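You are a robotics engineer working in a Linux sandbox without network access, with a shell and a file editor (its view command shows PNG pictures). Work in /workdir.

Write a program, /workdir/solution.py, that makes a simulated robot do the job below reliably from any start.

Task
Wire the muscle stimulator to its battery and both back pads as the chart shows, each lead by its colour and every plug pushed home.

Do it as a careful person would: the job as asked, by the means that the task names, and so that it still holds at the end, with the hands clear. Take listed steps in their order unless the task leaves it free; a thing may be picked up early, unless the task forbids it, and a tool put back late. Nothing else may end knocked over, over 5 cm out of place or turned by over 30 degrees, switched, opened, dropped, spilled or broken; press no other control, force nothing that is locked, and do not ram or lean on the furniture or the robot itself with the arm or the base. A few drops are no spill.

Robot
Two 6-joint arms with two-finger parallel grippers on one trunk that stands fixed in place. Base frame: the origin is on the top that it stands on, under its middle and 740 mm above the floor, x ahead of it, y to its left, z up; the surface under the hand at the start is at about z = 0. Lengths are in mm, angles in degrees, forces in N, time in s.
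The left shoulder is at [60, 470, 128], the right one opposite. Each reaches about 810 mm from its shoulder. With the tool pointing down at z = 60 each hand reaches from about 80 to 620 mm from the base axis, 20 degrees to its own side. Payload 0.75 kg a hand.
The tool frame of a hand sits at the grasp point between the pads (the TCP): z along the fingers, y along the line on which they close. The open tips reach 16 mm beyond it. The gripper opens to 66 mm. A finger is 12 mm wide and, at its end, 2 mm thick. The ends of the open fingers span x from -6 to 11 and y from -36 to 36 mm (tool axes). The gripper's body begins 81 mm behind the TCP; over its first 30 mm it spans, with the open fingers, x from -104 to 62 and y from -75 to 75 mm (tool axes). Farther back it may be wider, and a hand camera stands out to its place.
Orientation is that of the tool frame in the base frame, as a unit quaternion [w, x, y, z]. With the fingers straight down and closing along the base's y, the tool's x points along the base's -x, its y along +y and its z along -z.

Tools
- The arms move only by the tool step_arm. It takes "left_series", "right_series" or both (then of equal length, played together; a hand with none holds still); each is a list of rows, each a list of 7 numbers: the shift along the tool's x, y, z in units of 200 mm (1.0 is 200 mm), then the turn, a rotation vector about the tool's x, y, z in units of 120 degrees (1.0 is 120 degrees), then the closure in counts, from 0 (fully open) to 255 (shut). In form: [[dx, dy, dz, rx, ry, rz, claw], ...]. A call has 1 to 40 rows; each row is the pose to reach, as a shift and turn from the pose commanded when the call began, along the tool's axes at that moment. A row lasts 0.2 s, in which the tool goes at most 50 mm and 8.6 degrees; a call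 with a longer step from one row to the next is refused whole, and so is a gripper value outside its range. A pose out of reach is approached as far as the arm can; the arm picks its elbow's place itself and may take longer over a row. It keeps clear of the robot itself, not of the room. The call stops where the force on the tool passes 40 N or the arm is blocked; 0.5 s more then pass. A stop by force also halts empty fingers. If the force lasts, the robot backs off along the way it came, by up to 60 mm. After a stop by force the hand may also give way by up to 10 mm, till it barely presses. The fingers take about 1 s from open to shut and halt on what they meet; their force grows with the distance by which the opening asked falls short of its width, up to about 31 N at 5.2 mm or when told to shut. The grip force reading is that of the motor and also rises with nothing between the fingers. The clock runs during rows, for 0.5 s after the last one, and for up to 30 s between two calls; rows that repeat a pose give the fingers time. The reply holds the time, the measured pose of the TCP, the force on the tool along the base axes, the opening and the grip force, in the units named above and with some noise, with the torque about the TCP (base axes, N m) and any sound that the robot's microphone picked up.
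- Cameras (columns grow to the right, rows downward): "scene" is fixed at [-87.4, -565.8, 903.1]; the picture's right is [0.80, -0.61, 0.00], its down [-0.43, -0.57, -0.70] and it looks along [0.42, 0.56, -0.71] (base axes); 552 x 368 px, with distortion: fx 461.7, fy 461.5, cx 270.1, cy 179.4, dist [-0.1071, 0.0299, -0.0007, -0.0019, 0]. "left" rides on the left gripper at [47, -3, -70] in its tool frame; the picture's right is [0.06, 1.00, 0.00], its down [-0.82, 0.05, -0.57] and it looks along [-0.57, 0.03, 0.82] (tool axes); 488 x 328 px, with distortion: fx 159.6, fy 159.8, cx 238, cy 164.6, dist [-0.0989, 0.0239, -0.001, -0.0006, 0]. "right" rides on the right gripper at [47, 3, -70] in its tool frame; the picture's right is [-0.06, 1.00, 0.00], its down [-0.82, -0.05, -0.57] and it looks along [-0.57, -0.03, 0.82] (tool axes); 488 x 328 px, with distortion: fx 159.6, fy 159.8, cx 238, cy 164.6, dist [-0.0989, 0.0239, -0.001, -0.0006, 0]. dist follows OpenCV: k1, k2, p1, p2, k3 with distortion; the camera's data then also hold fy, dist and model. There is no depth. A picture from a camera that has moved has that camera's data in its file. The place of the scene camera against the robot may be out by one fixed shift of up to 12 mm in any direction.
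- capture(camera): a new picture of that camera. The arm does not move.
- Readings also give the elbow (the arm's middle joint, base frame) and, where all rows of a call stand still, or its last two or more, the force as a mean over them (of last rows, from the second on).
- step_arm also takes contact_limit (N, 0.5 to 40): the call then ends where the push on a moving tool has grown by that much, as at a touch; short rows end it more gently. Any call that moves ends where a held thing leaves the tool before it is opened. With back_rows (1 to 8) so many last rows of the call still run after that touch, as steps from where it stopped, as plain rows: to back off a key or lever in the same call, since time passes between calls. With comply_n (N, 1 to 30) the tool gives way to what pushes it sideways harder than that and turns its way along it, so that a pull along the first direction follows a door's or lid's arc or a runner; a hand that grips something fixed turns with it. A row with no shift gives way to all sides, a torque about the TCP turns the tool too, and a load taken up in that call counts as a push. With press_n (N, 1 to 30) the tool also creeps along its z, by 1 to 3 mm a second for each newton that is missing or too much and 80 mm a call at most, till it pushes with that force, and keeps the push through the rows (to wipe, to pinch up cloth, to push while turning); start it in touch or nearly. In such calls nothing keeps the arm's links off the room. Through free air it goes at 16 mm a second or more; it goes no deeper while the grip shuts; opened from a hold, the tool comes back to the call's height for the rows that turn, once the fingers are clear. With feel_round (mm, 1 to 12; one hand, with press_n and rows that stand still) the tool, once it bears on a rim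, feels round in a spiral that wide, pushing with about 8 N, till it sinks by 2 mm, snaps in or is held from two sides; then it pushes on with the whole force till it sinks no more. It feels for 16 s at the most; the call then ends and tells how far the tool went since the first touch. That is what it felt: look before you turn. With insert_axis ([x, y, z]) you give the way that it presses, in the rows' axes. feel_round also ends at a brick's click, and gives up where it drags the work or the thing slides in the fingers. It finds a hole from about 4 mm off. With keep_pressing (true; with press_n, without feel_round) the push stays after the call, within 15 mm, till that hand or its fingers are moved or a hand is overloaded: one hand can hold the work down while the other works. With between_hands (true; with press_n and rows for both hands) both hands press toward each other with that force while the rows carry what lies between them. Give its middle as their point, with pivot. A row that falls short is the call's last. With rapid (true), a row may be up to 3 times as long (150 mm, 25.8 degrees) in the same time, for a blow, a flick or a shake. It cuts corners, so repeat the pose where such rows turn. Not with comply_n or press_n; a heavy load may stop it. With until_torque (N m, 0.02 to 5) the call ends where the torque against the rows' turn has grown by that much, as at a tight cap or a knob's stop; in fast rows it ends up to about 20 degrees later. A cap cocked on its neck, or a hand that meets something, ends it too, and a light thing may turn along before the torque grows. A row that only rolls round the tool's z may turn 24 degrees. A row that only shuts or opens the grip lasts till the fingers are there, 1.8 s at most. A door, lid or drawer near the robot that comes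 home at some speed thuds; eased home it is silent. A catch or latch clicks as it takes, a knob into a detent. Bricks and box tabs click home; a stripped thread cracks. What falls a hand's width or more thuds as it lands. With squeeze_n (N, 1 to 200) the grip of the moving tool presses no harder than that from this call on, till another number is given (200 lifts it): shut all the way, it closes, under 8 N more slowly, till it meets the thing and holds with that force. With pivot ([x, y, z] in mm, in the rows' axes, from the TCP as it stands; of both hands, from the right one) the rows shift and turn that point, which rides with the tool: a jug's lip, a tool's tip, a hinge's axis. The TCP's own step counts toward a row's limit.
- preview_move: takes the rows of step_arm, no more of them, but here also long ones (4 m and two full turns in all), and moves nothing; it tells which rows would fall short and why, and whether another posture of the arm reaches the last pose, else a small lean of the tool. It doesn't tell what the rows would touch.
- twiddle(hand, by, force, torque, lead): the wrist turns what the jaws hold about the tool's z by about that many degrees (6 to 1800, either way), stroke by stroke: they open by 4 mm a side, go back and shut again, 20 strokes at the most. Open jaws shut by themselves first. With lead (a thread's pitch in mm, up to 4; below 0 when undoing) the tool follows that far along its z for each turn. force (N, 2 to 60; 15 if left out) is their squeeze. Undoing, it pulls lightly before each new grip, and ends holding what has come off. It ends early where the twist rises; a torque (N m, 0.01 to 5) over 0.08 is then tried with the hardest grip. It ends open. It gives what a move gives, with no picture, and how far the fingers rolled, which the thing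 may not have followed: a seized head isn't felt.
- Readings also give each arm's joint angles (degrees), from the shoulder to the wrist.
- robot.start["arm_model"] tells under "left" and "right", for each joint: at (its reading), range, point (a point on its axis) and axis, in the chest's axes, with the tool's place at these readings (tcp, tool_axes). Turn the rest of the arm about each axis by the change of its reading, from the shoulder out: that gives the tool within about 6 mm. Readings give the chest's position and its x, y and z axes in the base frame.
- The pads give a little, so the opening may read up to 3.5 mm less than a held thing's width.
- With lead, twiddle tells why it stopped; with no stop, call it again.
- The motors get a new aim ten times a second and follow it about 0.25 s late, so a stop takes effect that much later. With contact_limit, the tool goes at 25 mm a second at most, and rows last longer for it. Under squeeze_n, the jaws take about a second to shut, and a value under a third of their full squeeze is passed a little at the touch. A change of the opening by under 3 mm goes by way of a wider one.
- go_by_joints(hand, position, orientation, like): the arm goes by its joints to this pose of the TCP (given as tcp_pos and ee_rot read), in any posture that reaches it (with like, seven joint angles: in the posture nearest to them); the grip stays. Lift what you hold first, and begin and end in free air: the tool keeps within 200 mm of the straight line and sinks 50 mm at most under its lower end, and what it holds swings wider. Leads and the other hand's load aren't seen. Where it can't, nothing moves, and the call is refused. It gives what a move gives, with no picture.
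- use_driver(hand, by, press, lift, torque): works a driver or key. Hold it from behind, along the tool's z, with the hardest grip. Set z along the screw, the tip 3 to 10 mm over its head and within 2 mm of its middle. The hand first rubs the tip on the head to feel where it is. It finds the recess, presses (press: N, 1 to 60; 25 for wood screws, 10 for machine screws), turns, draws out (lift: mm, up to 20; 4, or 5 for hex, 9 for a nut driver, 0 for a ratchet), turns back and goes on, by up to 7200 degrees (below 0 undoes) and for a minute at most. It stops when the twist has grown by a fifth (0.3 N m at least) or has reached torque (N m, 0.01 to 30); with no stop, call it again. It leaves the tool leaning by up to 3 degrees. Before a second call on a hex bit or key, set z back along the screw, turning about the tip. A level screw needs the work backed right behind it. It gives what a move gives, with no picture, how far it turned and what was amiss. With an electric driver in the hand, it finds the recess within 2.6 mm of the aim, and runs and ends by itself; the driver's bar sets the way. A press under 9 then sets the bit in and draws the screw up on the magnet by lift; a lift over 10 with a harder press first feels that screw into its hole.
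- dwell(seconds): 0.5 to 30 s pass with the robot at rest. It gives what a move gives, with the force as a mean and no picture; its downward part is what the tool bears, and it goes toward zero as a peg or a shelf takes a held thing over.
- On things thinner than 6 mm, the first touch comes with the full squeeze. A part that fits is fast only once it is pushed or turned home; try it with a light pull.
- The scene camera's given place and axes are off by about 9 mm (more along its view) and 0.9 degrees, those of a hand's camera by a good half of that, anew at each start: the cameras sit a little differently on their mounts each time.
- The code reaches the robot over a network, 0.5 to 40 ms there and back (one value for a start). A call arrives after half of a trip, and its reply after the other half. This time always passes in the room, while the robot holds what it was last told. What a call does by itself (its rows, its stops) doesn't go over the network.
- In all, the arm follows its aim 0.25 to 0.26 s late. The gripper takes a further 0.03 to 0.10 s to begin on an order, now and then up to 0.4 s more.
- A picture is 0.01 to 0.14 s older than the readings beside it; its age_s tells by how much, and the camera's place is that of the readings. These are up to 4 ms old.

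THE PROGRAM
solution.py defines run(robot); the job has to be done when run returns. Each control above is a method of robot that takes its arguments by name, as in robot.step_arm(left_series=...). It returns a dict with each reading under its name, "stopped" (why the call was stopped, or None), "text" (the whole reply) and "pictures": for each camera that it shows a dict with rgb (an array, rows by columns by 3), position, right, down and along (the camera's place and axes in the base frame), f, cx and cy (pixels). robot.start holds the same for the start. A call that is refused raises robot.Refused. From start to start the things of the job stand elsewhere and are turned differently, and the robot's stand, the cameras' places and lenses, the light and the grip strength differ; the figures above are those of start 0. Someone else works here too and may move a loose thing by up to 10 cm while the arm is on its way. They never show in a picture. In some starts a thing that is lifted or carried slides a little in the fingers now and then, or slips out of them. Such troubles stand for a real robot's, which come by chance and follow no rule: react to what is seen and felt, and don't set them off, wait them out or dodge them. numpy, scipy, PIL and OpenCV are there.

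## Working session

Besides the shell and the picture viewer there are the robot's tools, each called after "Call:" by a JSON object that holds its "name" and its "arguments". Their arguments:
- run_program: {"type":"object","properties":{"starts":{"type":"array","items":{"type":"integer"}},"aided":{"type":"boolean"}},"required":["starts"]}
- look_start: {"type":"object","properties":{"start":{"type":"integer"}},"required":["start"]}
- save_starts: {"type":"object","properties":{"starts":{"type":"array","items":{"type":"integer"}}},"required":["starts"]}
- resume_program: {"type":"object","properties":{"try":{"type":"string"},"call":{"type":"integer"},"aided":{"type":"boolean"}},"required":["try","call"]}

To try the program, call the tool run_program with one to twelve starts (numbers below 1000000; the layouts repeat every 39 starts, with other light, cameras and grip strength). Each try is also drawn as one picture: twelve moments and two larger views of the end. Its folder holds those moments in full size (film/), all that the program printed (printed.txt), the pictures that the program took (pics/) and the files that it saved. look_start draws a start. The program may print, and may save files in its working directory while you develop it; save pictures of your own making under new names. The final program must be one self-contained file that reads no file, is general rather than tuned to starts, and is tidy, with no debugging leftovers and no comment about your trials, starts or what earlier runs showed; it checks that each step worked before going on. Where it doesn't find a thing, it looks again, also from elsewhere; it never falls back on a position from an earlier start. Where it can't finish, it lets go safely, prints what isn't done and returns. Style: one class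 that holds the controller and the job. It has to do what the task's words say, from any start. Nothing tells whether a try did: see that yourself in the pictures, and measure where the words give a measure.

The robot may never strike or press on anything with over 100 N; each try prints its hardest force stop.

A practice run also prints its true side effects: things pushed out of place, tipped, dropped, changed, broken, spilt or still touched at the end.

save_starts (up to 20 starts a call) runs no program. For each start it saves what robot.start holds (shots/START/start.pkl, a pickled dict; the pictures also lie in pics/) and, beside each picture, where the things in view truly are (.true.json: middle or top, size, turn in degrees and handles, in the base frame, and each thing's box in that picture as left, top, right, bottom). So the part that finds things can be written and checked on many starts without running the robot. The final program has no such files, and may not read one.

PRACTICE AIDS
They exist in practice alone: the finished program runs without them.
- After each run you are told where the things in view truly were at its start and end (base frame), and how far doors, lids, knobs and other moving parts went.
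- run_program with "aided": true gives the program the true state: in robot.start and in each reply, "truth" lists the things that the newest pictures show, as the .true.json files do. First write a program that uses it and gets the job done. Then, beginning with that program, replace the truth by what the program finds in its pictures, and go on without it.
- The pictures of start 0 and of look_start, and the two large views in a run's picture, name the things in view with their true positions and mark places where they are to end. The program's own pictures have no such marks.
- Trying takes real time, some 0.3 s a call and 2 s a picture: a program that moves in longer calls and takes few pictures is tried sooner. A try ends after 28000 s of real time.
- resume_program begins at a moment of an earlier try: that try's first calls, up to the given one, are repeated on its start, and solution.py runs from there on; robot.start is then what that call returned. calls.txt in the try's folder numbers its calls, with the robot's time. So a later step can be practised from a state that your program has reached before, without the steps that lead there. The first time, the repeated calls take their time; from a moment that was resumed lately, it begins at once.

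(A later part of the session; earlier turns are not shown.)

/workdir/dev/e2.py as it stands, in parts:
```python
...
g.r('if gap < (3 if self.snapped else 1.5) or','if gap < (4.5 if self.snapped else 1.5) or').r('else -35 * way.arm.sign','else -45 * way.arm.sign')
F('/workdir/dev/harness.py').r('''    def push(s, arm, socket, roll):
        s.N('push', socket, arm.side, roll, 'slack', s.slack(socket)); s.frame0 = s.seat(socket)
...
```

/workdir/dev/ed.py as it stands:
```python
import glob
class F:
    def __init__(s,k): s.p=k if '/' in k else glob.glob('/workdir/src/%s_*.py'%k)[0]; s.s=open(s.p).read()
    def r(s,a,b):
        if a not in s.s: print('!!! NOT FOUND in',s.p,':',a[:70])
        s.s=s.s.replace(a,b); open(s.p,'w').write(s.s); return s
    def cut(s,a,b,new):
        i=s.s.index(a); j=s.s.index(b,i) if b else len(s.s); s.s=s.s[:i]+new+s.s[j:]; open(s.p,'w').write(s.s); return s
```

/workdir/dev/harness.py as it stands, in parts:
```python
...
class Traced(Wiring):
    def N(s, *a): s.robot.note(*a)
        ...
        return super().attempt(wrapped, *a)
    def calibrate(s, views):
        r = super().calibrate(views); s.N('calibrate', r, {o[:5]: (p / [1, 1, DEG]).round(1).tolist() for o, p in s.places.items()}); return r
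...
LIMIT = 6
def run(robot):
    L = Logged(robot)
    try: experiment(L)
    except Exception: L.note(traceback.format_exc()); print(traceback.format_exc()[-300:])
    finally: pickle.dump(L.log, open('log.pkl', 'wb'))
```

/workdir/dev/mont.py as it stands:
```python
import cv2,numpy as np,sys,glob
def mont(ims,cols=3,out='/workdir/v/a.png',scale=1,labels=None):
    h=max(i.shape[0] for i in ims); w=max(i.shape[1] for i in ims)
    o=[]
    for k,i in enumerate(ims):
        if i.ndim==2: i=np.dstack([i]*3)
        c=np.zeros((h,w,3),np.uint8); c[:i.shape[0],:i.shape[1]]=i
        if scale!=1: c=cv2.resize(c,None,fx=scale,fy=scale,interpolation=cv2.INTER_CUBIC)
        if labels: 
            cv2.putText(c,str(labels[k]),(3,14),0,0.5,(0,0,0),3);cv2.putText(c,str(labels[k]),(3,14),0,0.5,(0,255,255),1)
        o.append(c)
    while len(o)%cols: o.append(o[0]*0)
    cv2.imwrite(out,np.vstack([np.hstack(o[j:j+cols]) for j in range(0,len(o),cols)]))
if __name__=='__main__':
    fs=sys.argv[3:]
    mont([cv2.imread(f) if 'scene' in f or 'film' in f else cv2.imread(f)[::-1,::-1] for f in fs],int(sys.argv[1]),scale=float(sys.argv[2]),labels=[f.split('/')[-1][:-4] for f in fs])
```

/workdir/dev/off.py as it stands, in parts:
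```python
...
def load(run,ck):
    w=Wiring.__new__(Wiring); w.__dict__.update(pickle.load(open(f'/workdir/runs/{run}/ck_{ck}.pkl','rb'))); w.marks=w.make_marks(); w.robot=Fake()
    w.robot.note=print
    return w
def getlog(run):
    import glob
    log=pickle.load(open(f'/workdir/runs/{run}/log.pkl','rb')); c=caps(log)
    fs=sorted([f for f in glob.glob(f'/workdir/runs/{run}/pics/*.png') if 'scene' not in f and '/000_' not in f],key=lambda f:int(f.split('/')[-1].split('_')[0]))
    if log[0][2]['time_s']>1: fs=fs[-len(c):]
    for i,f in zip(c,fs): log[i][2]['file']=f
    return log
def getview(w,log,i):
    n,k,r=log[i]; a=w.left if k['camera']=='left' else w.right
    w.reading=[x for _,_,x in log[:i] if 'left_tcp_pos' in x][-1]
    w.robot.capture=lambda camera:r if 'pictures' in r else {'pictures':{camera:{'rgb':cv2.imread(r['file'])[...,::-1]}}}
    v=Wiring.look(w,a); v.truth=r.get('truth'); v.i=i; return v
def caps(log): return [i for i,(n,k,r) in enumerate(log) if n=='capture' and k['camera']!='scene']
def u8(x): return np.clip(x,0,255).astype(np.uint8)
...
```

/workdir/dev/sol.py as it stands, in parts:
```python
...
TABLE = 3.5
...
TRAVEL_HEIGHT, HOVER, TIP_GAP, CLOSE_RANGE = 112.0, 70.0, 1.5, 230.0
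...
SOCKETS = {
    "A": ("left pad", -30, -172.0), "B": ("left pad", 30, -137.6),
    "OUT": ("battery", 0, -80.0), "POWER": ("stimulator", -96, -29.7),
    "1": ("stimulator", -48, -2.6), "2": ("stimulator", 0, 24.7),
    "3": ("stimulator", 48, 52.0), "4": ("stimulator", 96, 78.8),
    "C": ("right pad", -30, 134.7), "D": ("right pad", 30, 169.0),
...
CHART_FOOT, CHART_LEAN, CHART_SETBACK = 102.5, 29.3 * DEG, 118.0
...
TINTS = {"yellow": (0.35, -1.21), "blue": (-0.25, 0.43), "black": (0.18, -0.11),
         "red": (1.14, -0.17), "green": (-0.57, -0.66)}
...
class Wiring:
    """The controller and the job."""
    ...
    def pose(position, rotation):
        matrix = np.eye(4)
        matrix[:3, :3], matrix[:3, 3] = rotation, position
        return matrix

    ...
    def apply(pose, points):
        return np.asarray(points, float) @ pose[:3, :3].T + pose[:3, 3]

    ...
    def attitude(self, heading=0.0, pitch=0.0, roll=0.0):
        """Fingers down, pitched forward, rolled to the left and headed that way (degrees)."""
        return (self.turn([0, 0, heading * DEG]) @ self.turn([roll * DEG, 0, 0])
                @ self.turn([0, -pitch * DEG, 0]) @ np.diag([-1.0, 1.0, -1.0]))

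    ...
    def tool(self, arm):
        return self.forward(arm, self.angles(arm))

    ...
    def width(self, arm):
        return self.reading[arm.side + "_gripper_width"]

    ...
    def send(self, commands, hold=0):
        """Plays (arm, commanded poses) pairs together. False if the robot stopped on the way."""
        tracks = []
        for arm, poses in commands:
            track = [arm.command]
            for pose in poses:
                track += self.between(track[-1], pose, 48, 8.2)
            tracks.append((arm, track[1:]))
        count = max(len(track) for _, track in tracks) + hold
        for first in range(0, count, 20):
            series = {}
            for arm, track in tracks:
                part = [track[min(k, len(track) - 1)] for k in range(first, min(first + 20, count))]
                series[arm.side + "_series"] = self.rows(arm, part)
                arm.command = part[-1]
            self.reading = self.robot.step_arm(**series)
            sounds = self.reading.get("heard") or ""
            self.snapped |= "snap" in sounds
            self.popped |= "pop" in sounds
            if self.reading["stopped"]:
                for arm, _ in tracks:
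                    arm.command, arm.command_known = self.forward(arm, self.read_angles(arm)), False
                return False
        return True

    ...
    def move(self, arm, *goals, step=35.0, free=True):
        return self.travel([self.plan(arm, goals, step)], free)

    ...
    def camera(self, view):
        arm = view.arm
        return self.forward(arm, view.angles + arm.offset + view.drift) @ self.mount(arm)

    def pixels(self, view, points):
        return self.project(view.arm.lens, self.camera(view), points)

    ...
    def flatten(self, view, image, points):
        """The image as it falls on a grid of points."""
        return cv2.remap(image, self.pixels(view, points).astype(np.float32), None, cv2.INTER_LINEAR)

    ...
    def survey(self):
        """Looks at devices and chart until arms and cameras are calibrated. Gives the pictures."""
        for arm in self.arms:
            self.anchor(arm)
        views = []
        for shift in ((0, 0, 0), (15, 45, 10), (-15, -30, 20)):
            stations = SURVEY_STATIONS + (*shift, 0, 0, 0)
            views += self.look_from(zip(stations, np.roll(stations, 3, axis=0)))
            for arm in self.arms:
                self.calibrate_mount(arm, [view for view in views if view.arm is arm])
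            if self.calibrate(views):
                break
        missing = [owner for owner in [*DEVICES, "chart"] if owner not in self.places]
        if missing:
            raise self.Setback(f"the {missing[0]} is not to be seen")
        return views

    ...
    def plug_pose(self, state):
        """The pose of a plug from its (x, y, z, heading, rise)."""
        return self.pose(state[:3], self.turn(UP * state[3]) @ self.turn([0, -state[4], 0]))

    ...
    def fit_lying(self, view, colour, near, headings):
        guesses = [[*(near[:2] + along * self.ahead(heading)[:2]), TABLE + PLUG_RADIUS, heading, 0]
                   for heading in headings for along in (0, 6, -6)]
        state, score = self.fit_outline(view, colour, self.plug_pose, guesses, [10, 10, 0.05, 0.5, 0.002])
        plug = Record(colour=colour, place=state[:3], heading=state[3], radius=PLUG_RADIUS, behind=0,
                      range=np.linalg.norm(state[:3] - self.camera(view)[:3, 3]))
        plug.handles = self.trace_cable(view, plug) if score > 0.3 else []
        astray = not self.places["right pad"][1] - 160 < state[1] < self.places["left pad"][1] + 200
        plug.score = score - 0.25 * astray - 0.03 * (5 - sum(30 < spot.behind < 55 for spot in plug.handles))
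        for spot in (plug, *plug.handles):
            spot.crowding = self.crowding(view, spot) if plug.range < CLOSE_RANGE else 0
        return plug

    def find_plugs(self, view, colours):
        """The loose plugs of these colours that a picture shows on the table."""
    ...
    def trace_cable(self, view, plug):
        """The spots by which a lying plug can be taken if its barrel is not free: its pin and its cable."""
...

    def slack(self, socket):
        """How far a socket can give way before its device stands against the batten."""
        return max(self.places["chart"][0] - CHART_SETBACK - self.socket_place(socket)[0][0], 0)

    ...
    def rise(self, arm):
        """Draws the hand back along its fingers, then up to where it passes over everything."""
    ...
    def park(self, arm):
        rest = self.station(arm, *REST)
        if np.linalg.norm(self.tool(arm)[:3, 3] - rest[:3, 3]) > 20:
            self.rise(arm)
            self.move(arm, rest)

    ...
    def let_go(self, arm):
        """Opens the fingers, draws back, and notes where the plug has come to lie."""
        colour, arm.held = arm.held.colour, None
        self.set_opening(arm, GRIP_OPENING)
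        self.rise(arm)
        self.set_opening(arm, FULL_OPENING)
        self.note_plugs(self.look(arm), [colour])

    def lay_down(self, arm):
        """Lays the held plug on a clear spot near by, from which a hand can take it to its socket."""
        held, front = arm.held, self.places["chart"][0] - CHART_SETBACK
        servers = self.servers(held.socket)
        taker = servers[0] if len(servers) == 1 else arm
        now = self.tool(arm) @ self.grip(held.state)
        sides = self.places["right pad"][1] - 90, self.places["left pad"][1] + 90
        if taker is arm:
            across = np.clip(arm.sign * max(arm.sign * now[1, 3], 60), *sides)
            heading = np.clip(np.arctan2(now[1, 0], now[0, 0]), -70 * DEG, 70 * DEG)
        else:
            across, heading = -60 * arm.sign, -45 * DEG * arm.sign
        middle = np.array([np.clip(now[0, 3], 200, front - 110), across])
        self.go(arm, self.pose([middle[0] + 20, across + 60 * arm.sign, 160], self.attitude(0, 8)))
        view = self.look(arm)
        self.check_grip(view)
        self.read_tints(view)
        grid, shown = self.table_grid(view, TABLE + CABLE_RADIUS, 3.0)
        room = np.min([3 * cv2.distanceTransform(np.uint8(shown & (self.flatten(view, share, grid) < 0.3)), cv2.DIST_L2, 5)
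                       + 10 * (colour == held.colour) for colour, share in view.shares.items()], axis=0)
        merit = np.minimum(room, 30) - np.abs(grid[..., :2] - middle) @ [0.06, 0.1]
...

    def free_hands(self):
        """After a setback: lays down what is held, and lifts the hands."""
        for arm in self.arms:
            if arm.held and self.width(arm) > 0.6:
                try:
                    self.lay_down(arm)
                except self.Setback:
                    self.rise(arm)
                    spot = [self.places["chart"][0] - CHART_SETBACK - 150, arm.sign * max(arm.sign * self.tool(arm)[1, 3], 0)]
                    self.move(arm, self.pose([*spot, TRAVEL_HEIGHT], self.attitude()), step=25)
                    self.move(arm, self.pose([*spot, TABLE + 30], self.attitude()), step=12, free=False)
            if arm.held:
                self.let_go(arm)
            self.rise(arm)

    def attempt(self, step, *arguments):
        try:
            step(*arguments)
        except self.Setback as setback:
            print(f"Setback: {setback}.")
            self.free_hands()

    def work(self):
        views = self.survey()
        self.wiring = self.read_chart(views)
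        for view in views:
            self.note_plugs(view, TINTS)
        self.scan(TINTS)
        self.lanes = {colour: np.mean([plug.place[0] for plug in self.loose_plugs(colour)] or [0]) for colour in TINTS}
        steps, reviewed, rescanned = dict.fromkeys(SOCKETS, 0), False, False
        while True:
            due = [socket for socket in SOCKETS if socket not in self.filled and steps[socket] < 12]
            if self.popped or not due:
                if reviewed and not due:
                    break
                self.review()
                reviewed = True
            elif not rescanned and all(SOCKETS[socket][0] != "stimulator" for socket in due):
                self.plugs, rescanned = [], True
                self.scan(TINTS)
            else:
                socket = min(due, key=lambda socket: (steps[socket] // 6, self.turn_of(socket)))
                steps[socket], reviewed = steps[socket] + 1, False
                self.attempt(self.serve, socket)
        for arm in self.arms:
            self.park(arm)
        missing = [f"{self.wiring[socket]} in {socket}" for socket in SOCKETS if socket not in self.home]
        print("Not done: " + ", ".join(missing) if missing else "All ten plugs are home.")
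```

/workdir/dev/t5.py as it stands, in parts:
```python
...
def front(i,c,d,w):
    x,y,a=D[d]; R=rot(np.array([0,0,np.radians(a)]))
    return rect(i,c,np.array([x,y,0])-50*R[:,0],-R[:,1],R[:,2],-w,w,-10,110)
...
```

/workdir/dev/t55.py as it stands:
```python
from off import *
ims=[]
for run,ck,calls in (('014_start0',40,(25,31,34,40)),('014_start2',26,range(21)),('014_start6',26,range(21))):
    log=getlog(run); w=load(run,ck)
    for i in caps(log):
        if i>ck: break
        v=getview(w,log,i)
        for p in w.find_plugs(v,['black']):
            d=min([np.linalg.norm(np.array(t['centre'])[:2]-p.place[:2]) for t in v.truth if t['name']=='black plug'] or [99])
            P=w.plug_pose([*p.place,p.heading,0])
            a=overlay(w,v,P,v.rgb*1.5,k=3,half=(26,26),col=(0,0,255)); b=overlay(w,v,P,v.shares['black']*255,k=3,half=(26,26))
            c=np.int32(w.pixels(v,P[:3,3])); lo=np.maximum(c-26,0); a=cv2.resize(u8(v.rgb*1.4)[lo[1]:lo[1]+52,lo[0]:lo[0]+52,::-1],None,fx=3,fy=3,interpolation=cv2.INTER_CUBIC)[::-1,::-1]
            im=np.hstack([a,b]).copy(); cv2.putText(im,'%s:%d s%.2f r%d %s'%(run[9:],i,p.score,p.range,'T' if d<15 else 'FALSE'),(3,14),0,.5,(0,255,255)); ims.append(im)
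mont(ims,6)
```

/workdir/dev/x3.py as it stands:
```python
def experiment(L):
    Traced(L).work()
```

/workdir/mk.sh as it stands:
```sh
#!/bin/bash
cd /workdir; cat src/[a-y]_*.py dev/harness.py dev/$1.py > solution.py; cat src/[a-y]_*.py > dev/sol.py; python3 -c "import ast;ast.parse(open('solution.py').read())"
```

View /workdir/v/a.png

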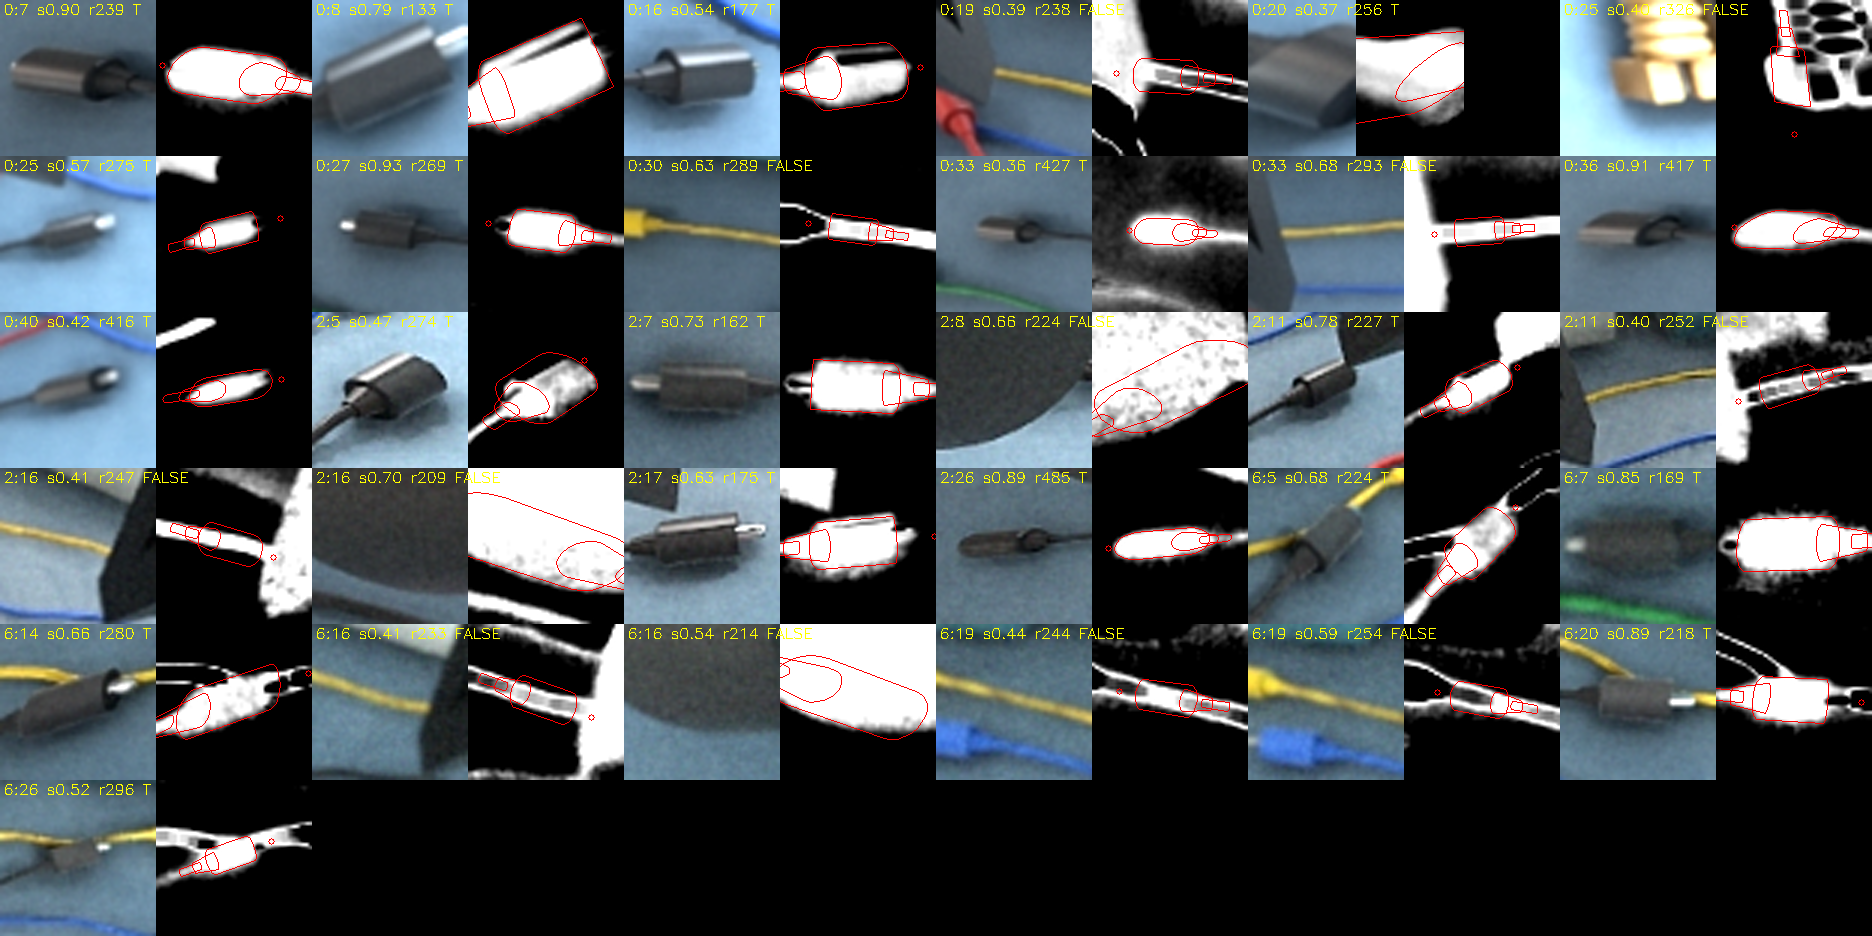

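```bash
cd /workdir/dev; cat > t56.py <<'E'
from off import *
ims=[]
for run,ck,calls in (('014_start2',26,(8,16,29)),('014_start6',26,(16,20,31))):
    log=getlog(run); w=load(run,ck)
    for i in calls:
        i=max(c for c in caps(log) if c<=i); v=getview(w,log,i); ps=w.find_plugs(v,['black'])
        im=u8(v.rgb*1.3)[...,::-1].copy(); im[cv2.Canny(u8(v.open*255),50,100)>0]=(0,0,255)
        for p in ps: cv2.circle(im,np.int32(w.pixels(v,p.place)).tolist(),8,(0,255,0))
        ims.append(im[::-1,::-1])
mont(ims,3,scale=1.2)
E
python3 t56.py
```

```text
(no output)
```

View /workdir/v/a.png

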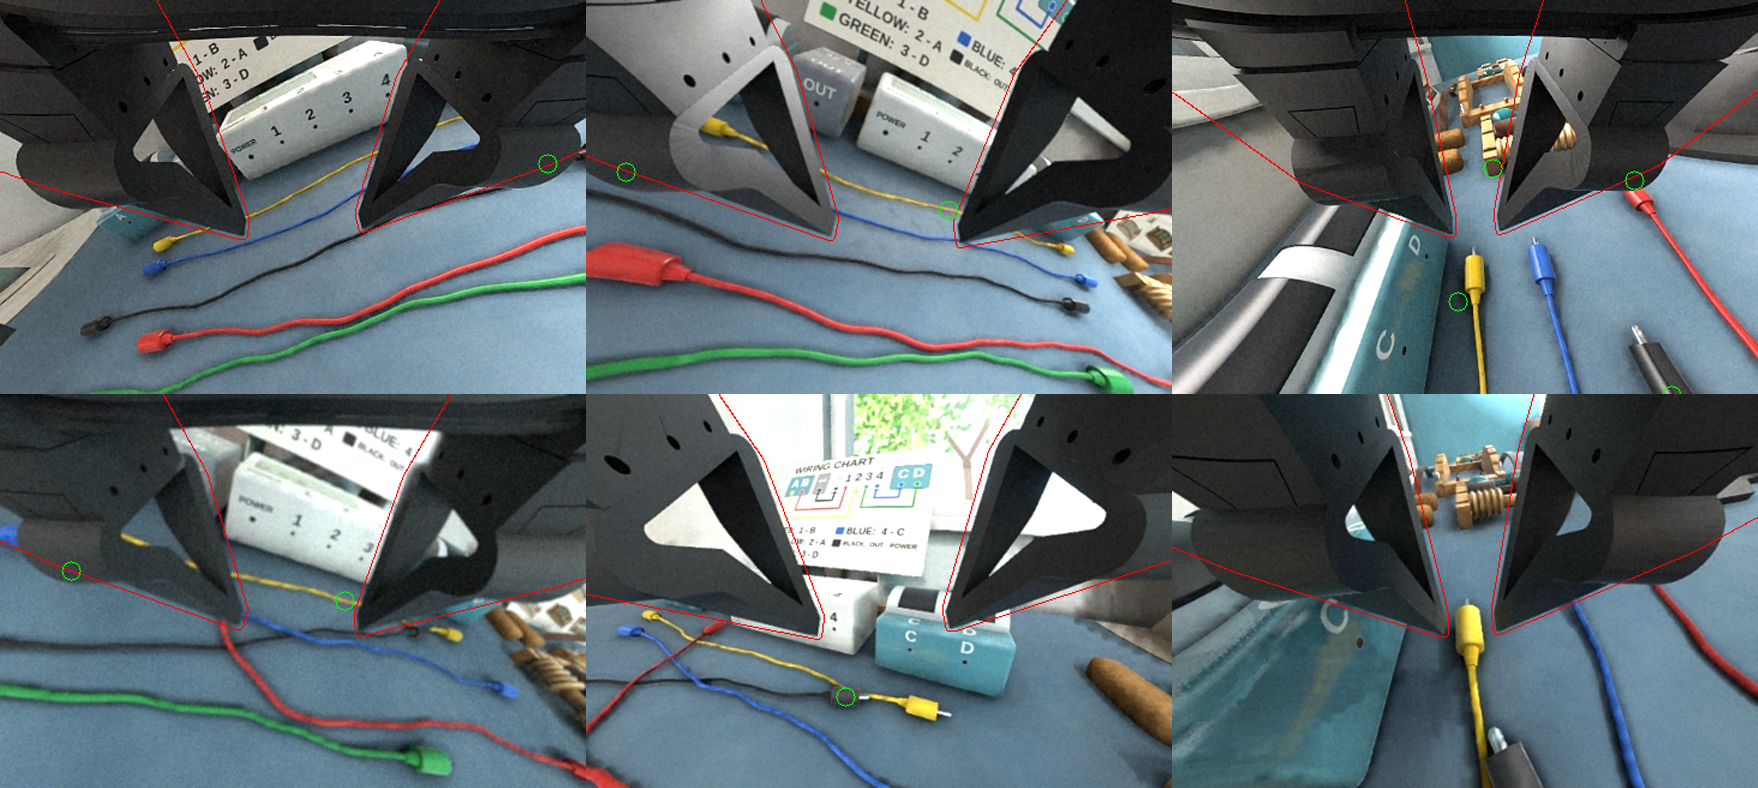

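```bash
cd /workdir/dev; cat t35.py; (python3 t34.py old_a.pkl 014_start0 014_start5 &  python3 t34.py old_b.pkl 014_start2 014_start4; wait) ; cat > e1.py <<'E'
from ed import F
F('a').r("(19, 25, -38), (22, 31, -50)","(21, 28, -38), (26, 31, -46)")
F('e').r('''        view.shares["black"] = np.float32(
''','''        coloured += cv2.dilate(np.uint8((level[..., 0] > 0.3) & (tint[..., 1] < -0.33)), np.ones((5, 5), np.uint8))
        view.shares["black"] = np.float32(
''')
E
python3 e1.py; cd ..; ./mk.sh x3; cd dev; python3 t56.py; cp ../v/a.png ../v/b.png; python3 t55.py
```

```text
from off import *
rows=sum([pickle.load(open(f,'rb')) for f in sys.argv[1:]],[])
for col in TINTS:
    for near in (1,0):
        for tr in (1,0):
            s=[r[4] for r in rows if r[2]==col and r[3]==tr and (r[5]<230)==near]
            print(col,'near' if near else 'far','true ' if tr else 'false',np.histogram(s,[-1,.3,.4,.5,.6,.7,.8,2])[0],end='   ')
        print()
bad=sorted([r for r in rows if r[3] and r[4]<0.55],key=lambda r:r[5])[:24]+sorted([r for r in rows if not r[3]],key=lambda r:-r[4])[:16]
logs={}; ims=[]
for run,i,col,tr,s,rg,px in bad:
    if run not in logs: logs[run]=getlog(run)
    im=cv2.getRectSubPix(cv2.imread(logs[run][i][2]['file']),(60,60),tuple(map(float,px))); im=cv2.resize(im[::-1,::-1],None,fx=3,fy=3,interpolation=cv2.INTER_CUBIC)
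    cv2.putText(im,f'{run[9:]}:{i} {col[:3]} {tr} {s:.2f}',(2,12),0,.45,(0,255,255)); ims.append(im)
while len(ims)%8: ims.append(0*im)
cv2.imwrite('/workdir/v/a.png',np.vstack([np.hstack(ims[j:j+8]) for j in range(0,len(ims),8)]))
```

View /workdir/v/a.png

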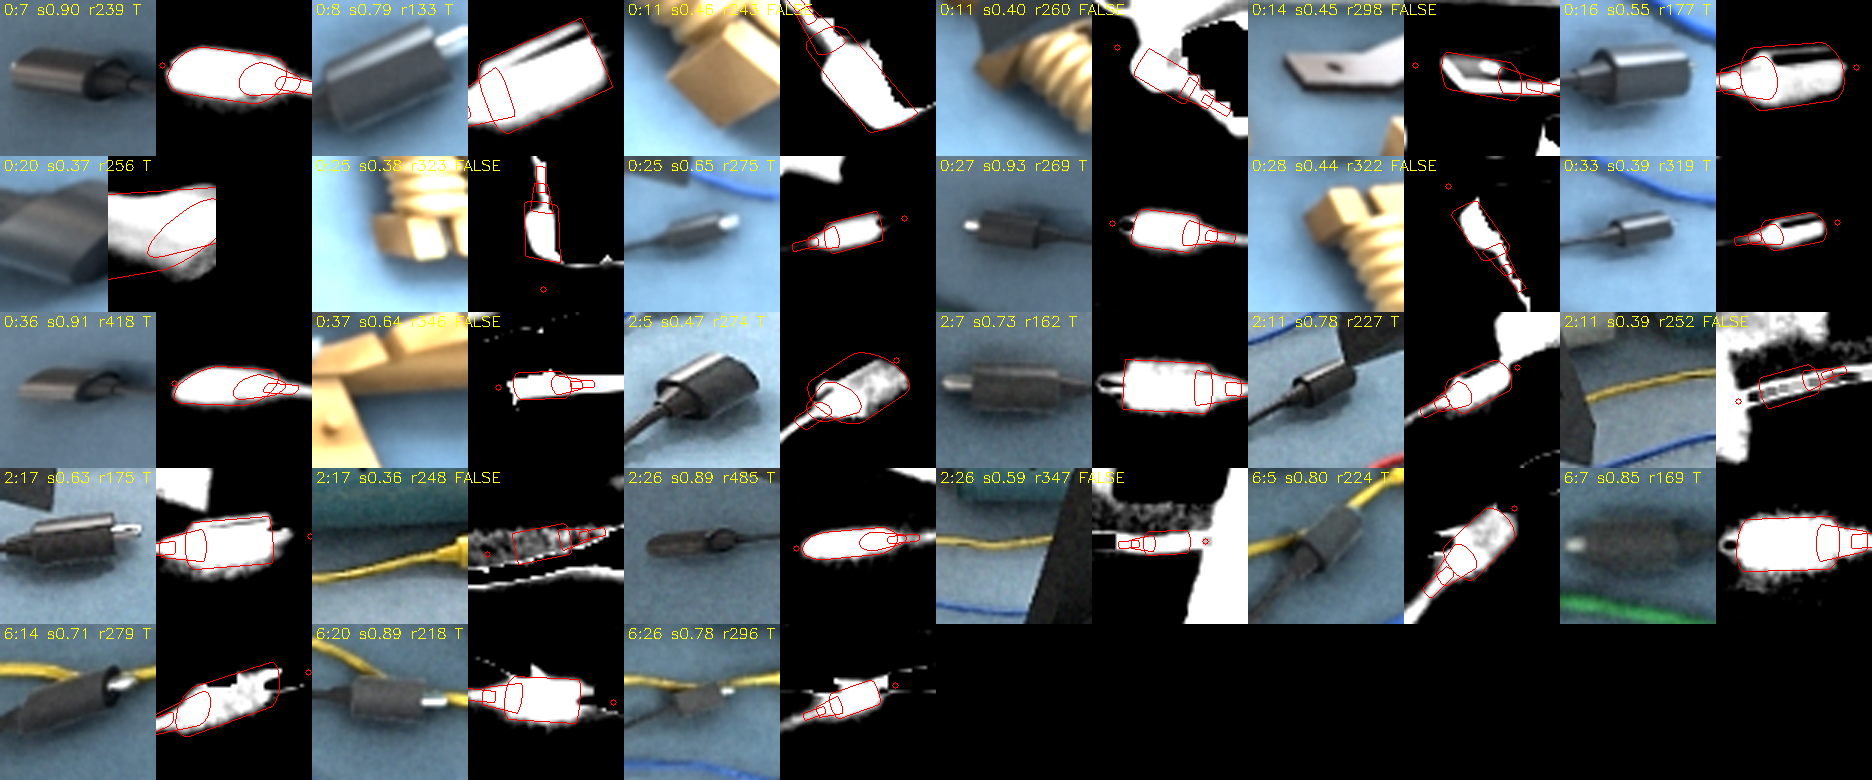

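```bash
cd /workdir/dev; cat > t57.py <<'E'
from off import *
import glob
cv2.setNumThreads(1)
rows=[]
for run in sys.argv[2:]:
    log=getlog(run); cks=sorted(int(f.split('_')[-1][:-4]) for f in glob.glob(f'/workdir/runs/{run}/ck_*.pkl')); last=None
    for i in caps(log):
        ck=max([c for c in cks if c<=i] or cks[:1])
        if ck!=last: w=load(run,ck); last=ck
        v=getview(w,log,i)
        if v.width<20: continue
        eye=w.camera(v)[:3,3]
        for p in w.find_plugs(v,['black']):
            d=min([np.linalg.norm(eye+(c-eye)*(11.5-eye[2])/(c[2]-eye[2])-p.place) for t in v.truth if t['name']=='black plug' for c in [np.array(t['centre'])+[0,0,3.5]]] or [99])
            P=w.plug_pose([*p.place,p.heading,0]); x,y=np.mgrid[-10:11:2.,-4:5:2.]
            L=np.median(w.flatten(v,v.level,w.apply(P,np.dstack([x,y,0*x]))),axis=(0,1))
            rows.append((d<22,p.score,L[0]-L[1],L[2]-L[1],L[1],L[2]))
pickle.dump(rows,open(sys.argv[1],'wb'))
E
(python3 t57.py b1.pkl 014_start0 014_start5 014_start21 013_start3 &  python3 t57.py b2.pkl 014_start2 014_start4 014_start6; wait); python3 - <<'E'
import pickle,numpy as np
np.set_printoptions(precision=2,suppress=True,linewidth=200)
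R=np.array(pickle.load(open('/workdir/dev/b1.pkl','rb'))+pickle.load(open('/workdir/dev/b2.pkl','rb')))
T,F=R[R[:,0]>0],R[R[:,0]==0]; print(len(T),len(F))
for X in T,F: print(np.percentile(X[:,1:],[0,2,10,25,50,75,90,98,100],axis=0).T)
print(F[np.argsort(-F[:,1])[:25],1:].T)
E
```

```text
213 64
[[ 0.37  0.42  0.53  0.66  0.77  0.86  0.92  0.95  0.97]
 [ 0.    0.09  0.14  0.16  0.18  0.2   0.2   0.22  0.26]
 [-0.16 -0.13 -0.12 -0.11 -0.1  -0.09 -0.08 -0.03  0.  ]
 [-1.23 -1.11 -0.93 -0.8  -0.68 -0.5  -0.4  -0.25  0.  ]
 [-1.32 -1.21 -1.05 -0.9  -0.78 -0.61 -0.5  -0.36  0.  ]]
[[ 0.36  0.36  0.37  0.39  0.45  0.5   0.58  0.63  0.67]
 [-0.04 -0.03  0.04  0.13  0.3   0.4   0.41  0.44  0.48]
 [-0.54 -0.46 -0.43 -0.39 -0.34 -0.03  0.    0.01  0.06]
 [-1.43 -1.33 -0.83 -0.6  -0.46 -0.36 -0.19  0.    0.08]
 [-1.49 -1.42 -1.07 -0.91 -0.79 -0.55 -0.34 -0.01  0.  ]]
[[ 0.67  0.64  0.61  0.6   0.59  0.58  0.58  0.57  0.57  0.56  0.55  0.51  0.51  0.51  0.51  0.51  0.5   0.5   0.5   0.49  0.48  0.47  0.47  0.47  0.46]
 [ 0.    0.37  0.41  0.44  0.21  0.41  0.41  0.37  0.39  0.37  0.04  0.13  0.04  0.41  0.22  0.38  0.05  0.4   0.22  0.35  0.41  0.19  0.    0.14  0.2 ]
 [ 0.   -0.37 -0.42 -0.36 -0.45 -0.41 -0.43 -0.38 -0.39 -0.37  0.01 -0.05  0.   -0.2  -0.08 -0.4  -0.03 -0.39  0.   -0.38 -0.4  -0.36  0.   -0.03 -0.13]
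 [ 0.   -0.52 -0.34 -0.46 -0.2  -0.34 -0.37 -0.41 -0.39 -0.41 -1.08 -0.23 -0.64 -0.05 -0.56 -0.6  -0.54 -0.71 -0.4  -0.53 -0.41 -0.1   0.   -0.1  -0.28]
 [ 0.   -0.88 -0.76 -0.82 -0.64 -0.75 -0.8  -0.79 -0.78 -0.79 -1.07 -0.28 -0.64 -0.25 -0.64 -0.99 -0.56 -1.11 -0.4  -0.9  -0.81 -0.46  0.   -0.13 -0.4 ]]
```

```bash
cd /workdir/dev; cat > e1.py <<'E'
from ed import F
F('e').r('''        plug.handles = self.trace_cable(view, plug) if score > 0.3 else []
''','''        if colour == "black":
            along, across = np.mgrid[-10:11:2.0, -4:5:2.0]
            barrel = self.apply(self.plug_pose(state), np.dstack([along, across, 0 * along]))
            level = np.median(self.flatten(view, view.level, barrel), axis=(0, 1))
            score -= 2.5 * max(np.linalg.norm(level[[0, 2]] - level[1] - TINTS[colour]) - 0.08, 0)
        plug.handles = self.trace_cable(view, plug) if score > 0.3 else []
''')
F('g').r("plug.score > 0.7 for plug","plug.score > 0.62 for plug")
E
python3 e1.py; cd ..; ./mk.sh x3; cd dev; (python3 t34.py new_a.pkl 014_start0 014_start5 &  python3 t34.py new_b.pkl 014_start2 014_start4; wait) ; python3 t35.py old_?.pkl | grep black; python3 t35.py new_?.pkl
```

```text
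black near true  [ 0  0  1  0  4  8 11]   black near false [0 1 5 1 0 0 0]   
black far true  [4 1 1 3 8 6 8]   black far false [0 3 9 5 6 0 0]   
yellow near true  [ 0  0  0  0  1  1 17]   yellow near false [0 1 2 4 1 0 1]   
yellow far true  [ 1  0  1  2  2  8 24]   yellow far false [0 0 1 0 0 0 0]   
blue near true  [ 0  0  0  0  3  2 20]   blue near false [0 0 4 2 1 0 0]   
blue far true  [ 1  0  0  1  3  6 22]   blue far false [0 1 3 3 2 1 0]   
black near true  [ 0  0  1  0  4  8 10]   black near false [0 2 1 0 0 0 0]   
black far true  [ 5  1  0  1 10  5  9]   black far false [0 0 0 0 0 0 0]   
red near true  [ 0  0  0  0  1  4 21]   red near false [0 0 0 0 0 0 0]   
red far true  [ 0  0  0  0  0  3 29]   red far false [0 2 1 1 0 0 0]   
green near true  [ 0  0  0  0  0  1 30]   green near false [0 0 0 0 0 0 0]   
green far true  [ 0  0  0  0  0  0 18]   green far false [0 1 1 0 0 0 0]   
```

View /workdir/v/a.png

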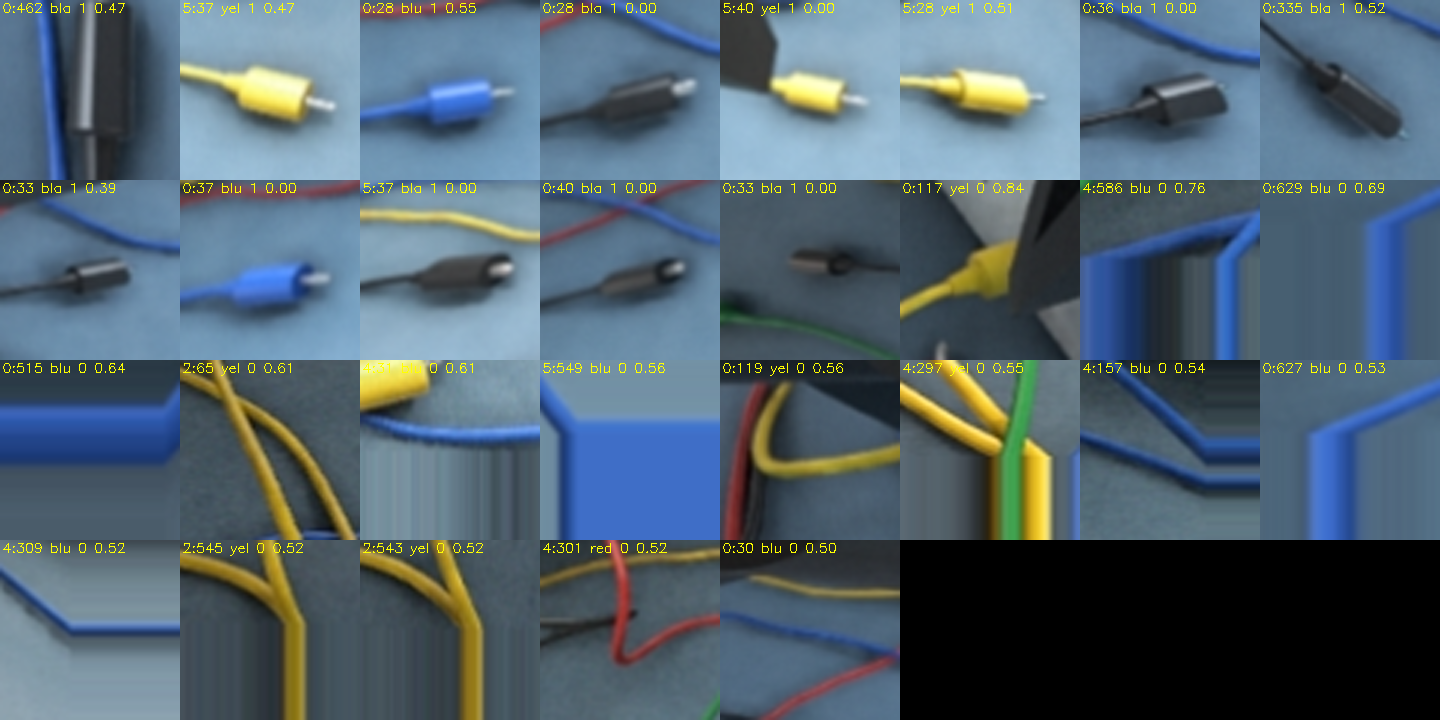

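```bash
cd /workdir/dev; cat > e1.py <<'E'
from ed import F
F('e').r('''        plug.score = score - 0.25 * astray - 0.03''','''        pixel = self.pixels(view, plug.place)
        cut_off = min(*pixel, *(view.arm.lens.size - pixel)) < 10
        plug.score = score - 0.25 * (astray or cut_off) - 0.03''')
F('c').r('''            series = {}
            for arm, track in tracks:
                part = [track[min(k, len(track) - 1)] for k in range(first, min(first + 20, count))]
                series[arm.side + "_series"] = self.rows(arm, part)
                arm.command = part[-1]
            self.reading = self.robot.step_arm(**series)
''','''            parts = [(arm, [track[min(k, len(track) - 1)] for k in range(first, min(first + 20, count))])
                     for arm, track in tracks]
            self.reading = self.robot.step_arm(**{arm.side + "_series": self.rows(arm, part) for arm, part in parts})
            for arm, part in parts:
                arm.command = part[-1]
''')
F('g').cut("    def free_hands","    def work",'''    def free_hands(self):
        """After a setback: lays down what is held, and lifts the hands."""
        for arm in self.arms:
            if arm.held and self.width(arm) > 0.6:
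                try:
                    self.lay_down(arm)
                except self.Setback:
                    self.rise(arm)
                    spot = [self.front() - 150, arm.sign * max(arm.sign * self.tool(arm)[1, 3], 0)]
                    self.move(arm, self.pose([*spot, TRAVEL_HEIGHT], self.attitude()), step=25)
                    self.move(arm, self.pose([*spot, TABLE + 30], self.attitude()), step=12, free=False)
            if arm.held:
                self.let_go(arm)
            self.rise(arm)

    def attempt(self, step, *arguments):
        try:
            step(*arguments)
        except (self.Setback, self.robot.Refused) as setback:
            print(f"Setback: {setback}.")
            self.free_hands()

''').cut('''        for arm in self.arms:
            self.park(arm)
        missing =''',None,'''
    def run(self):
        """Does the job and, however that ends, lets go, clears the hands and tells what is left."""
        try:
            self.work()
        except Exception as trouble:
            print(f"Giving up: {trouble}.")
        self.free_hands()
        for arm in self.arms:
            self.park(arm)
        missing = [socket for socket in SOCKETS if socket not in self.home]
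        print(f"Not done: no plug is home in {', '.join(missing)}." if missing else "All ten plugs are home.")
''')
F('f').r('''    def slack(self, socket):''','''    def front(self):
        """How far ahead the devices' fronts are when they stand against the batten."""
        return self.places["chart"][0] - CHART_SETBACK

    def slack(self, socket):''').r('max(self.places["chart"][0] - CHART_SETBACK - self.socket','max(self.front() - self.socket').r('''        held, front = arm.held, self.places["chart"][0] - CHART_SETBACK
        servers = self.servers(held.socket)''','''        held, servers = arm.held, self.servers(arm.held.socket)''').r("front - 110","self.front() - 110")
F('/workdir/dev/harness.py').r("    def calibrate(s, views):",'''    def work(s):
        try: super().work()
        except Exception: s.N(traceback.format_exc()); raise
    def calibrate(s, views):''')
open('/workdir/dev/x3.py','w').write("def experiment(L):\n    Traced(L).run()\n")
open('/workdir/src/z_run.py','w').write("\n\ndef run(robot):\n    Wiring(robot).run()\n")
E
python3 e1.py; cd ..; ./mk.sh x3; free -m | head -2; ls STOP
```

```text
               total        used        free      shared  buff/cache   available
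Mem:            3984         363        2594          13        1257        3621ls: cannot access 'STOP': No such file or directory
```

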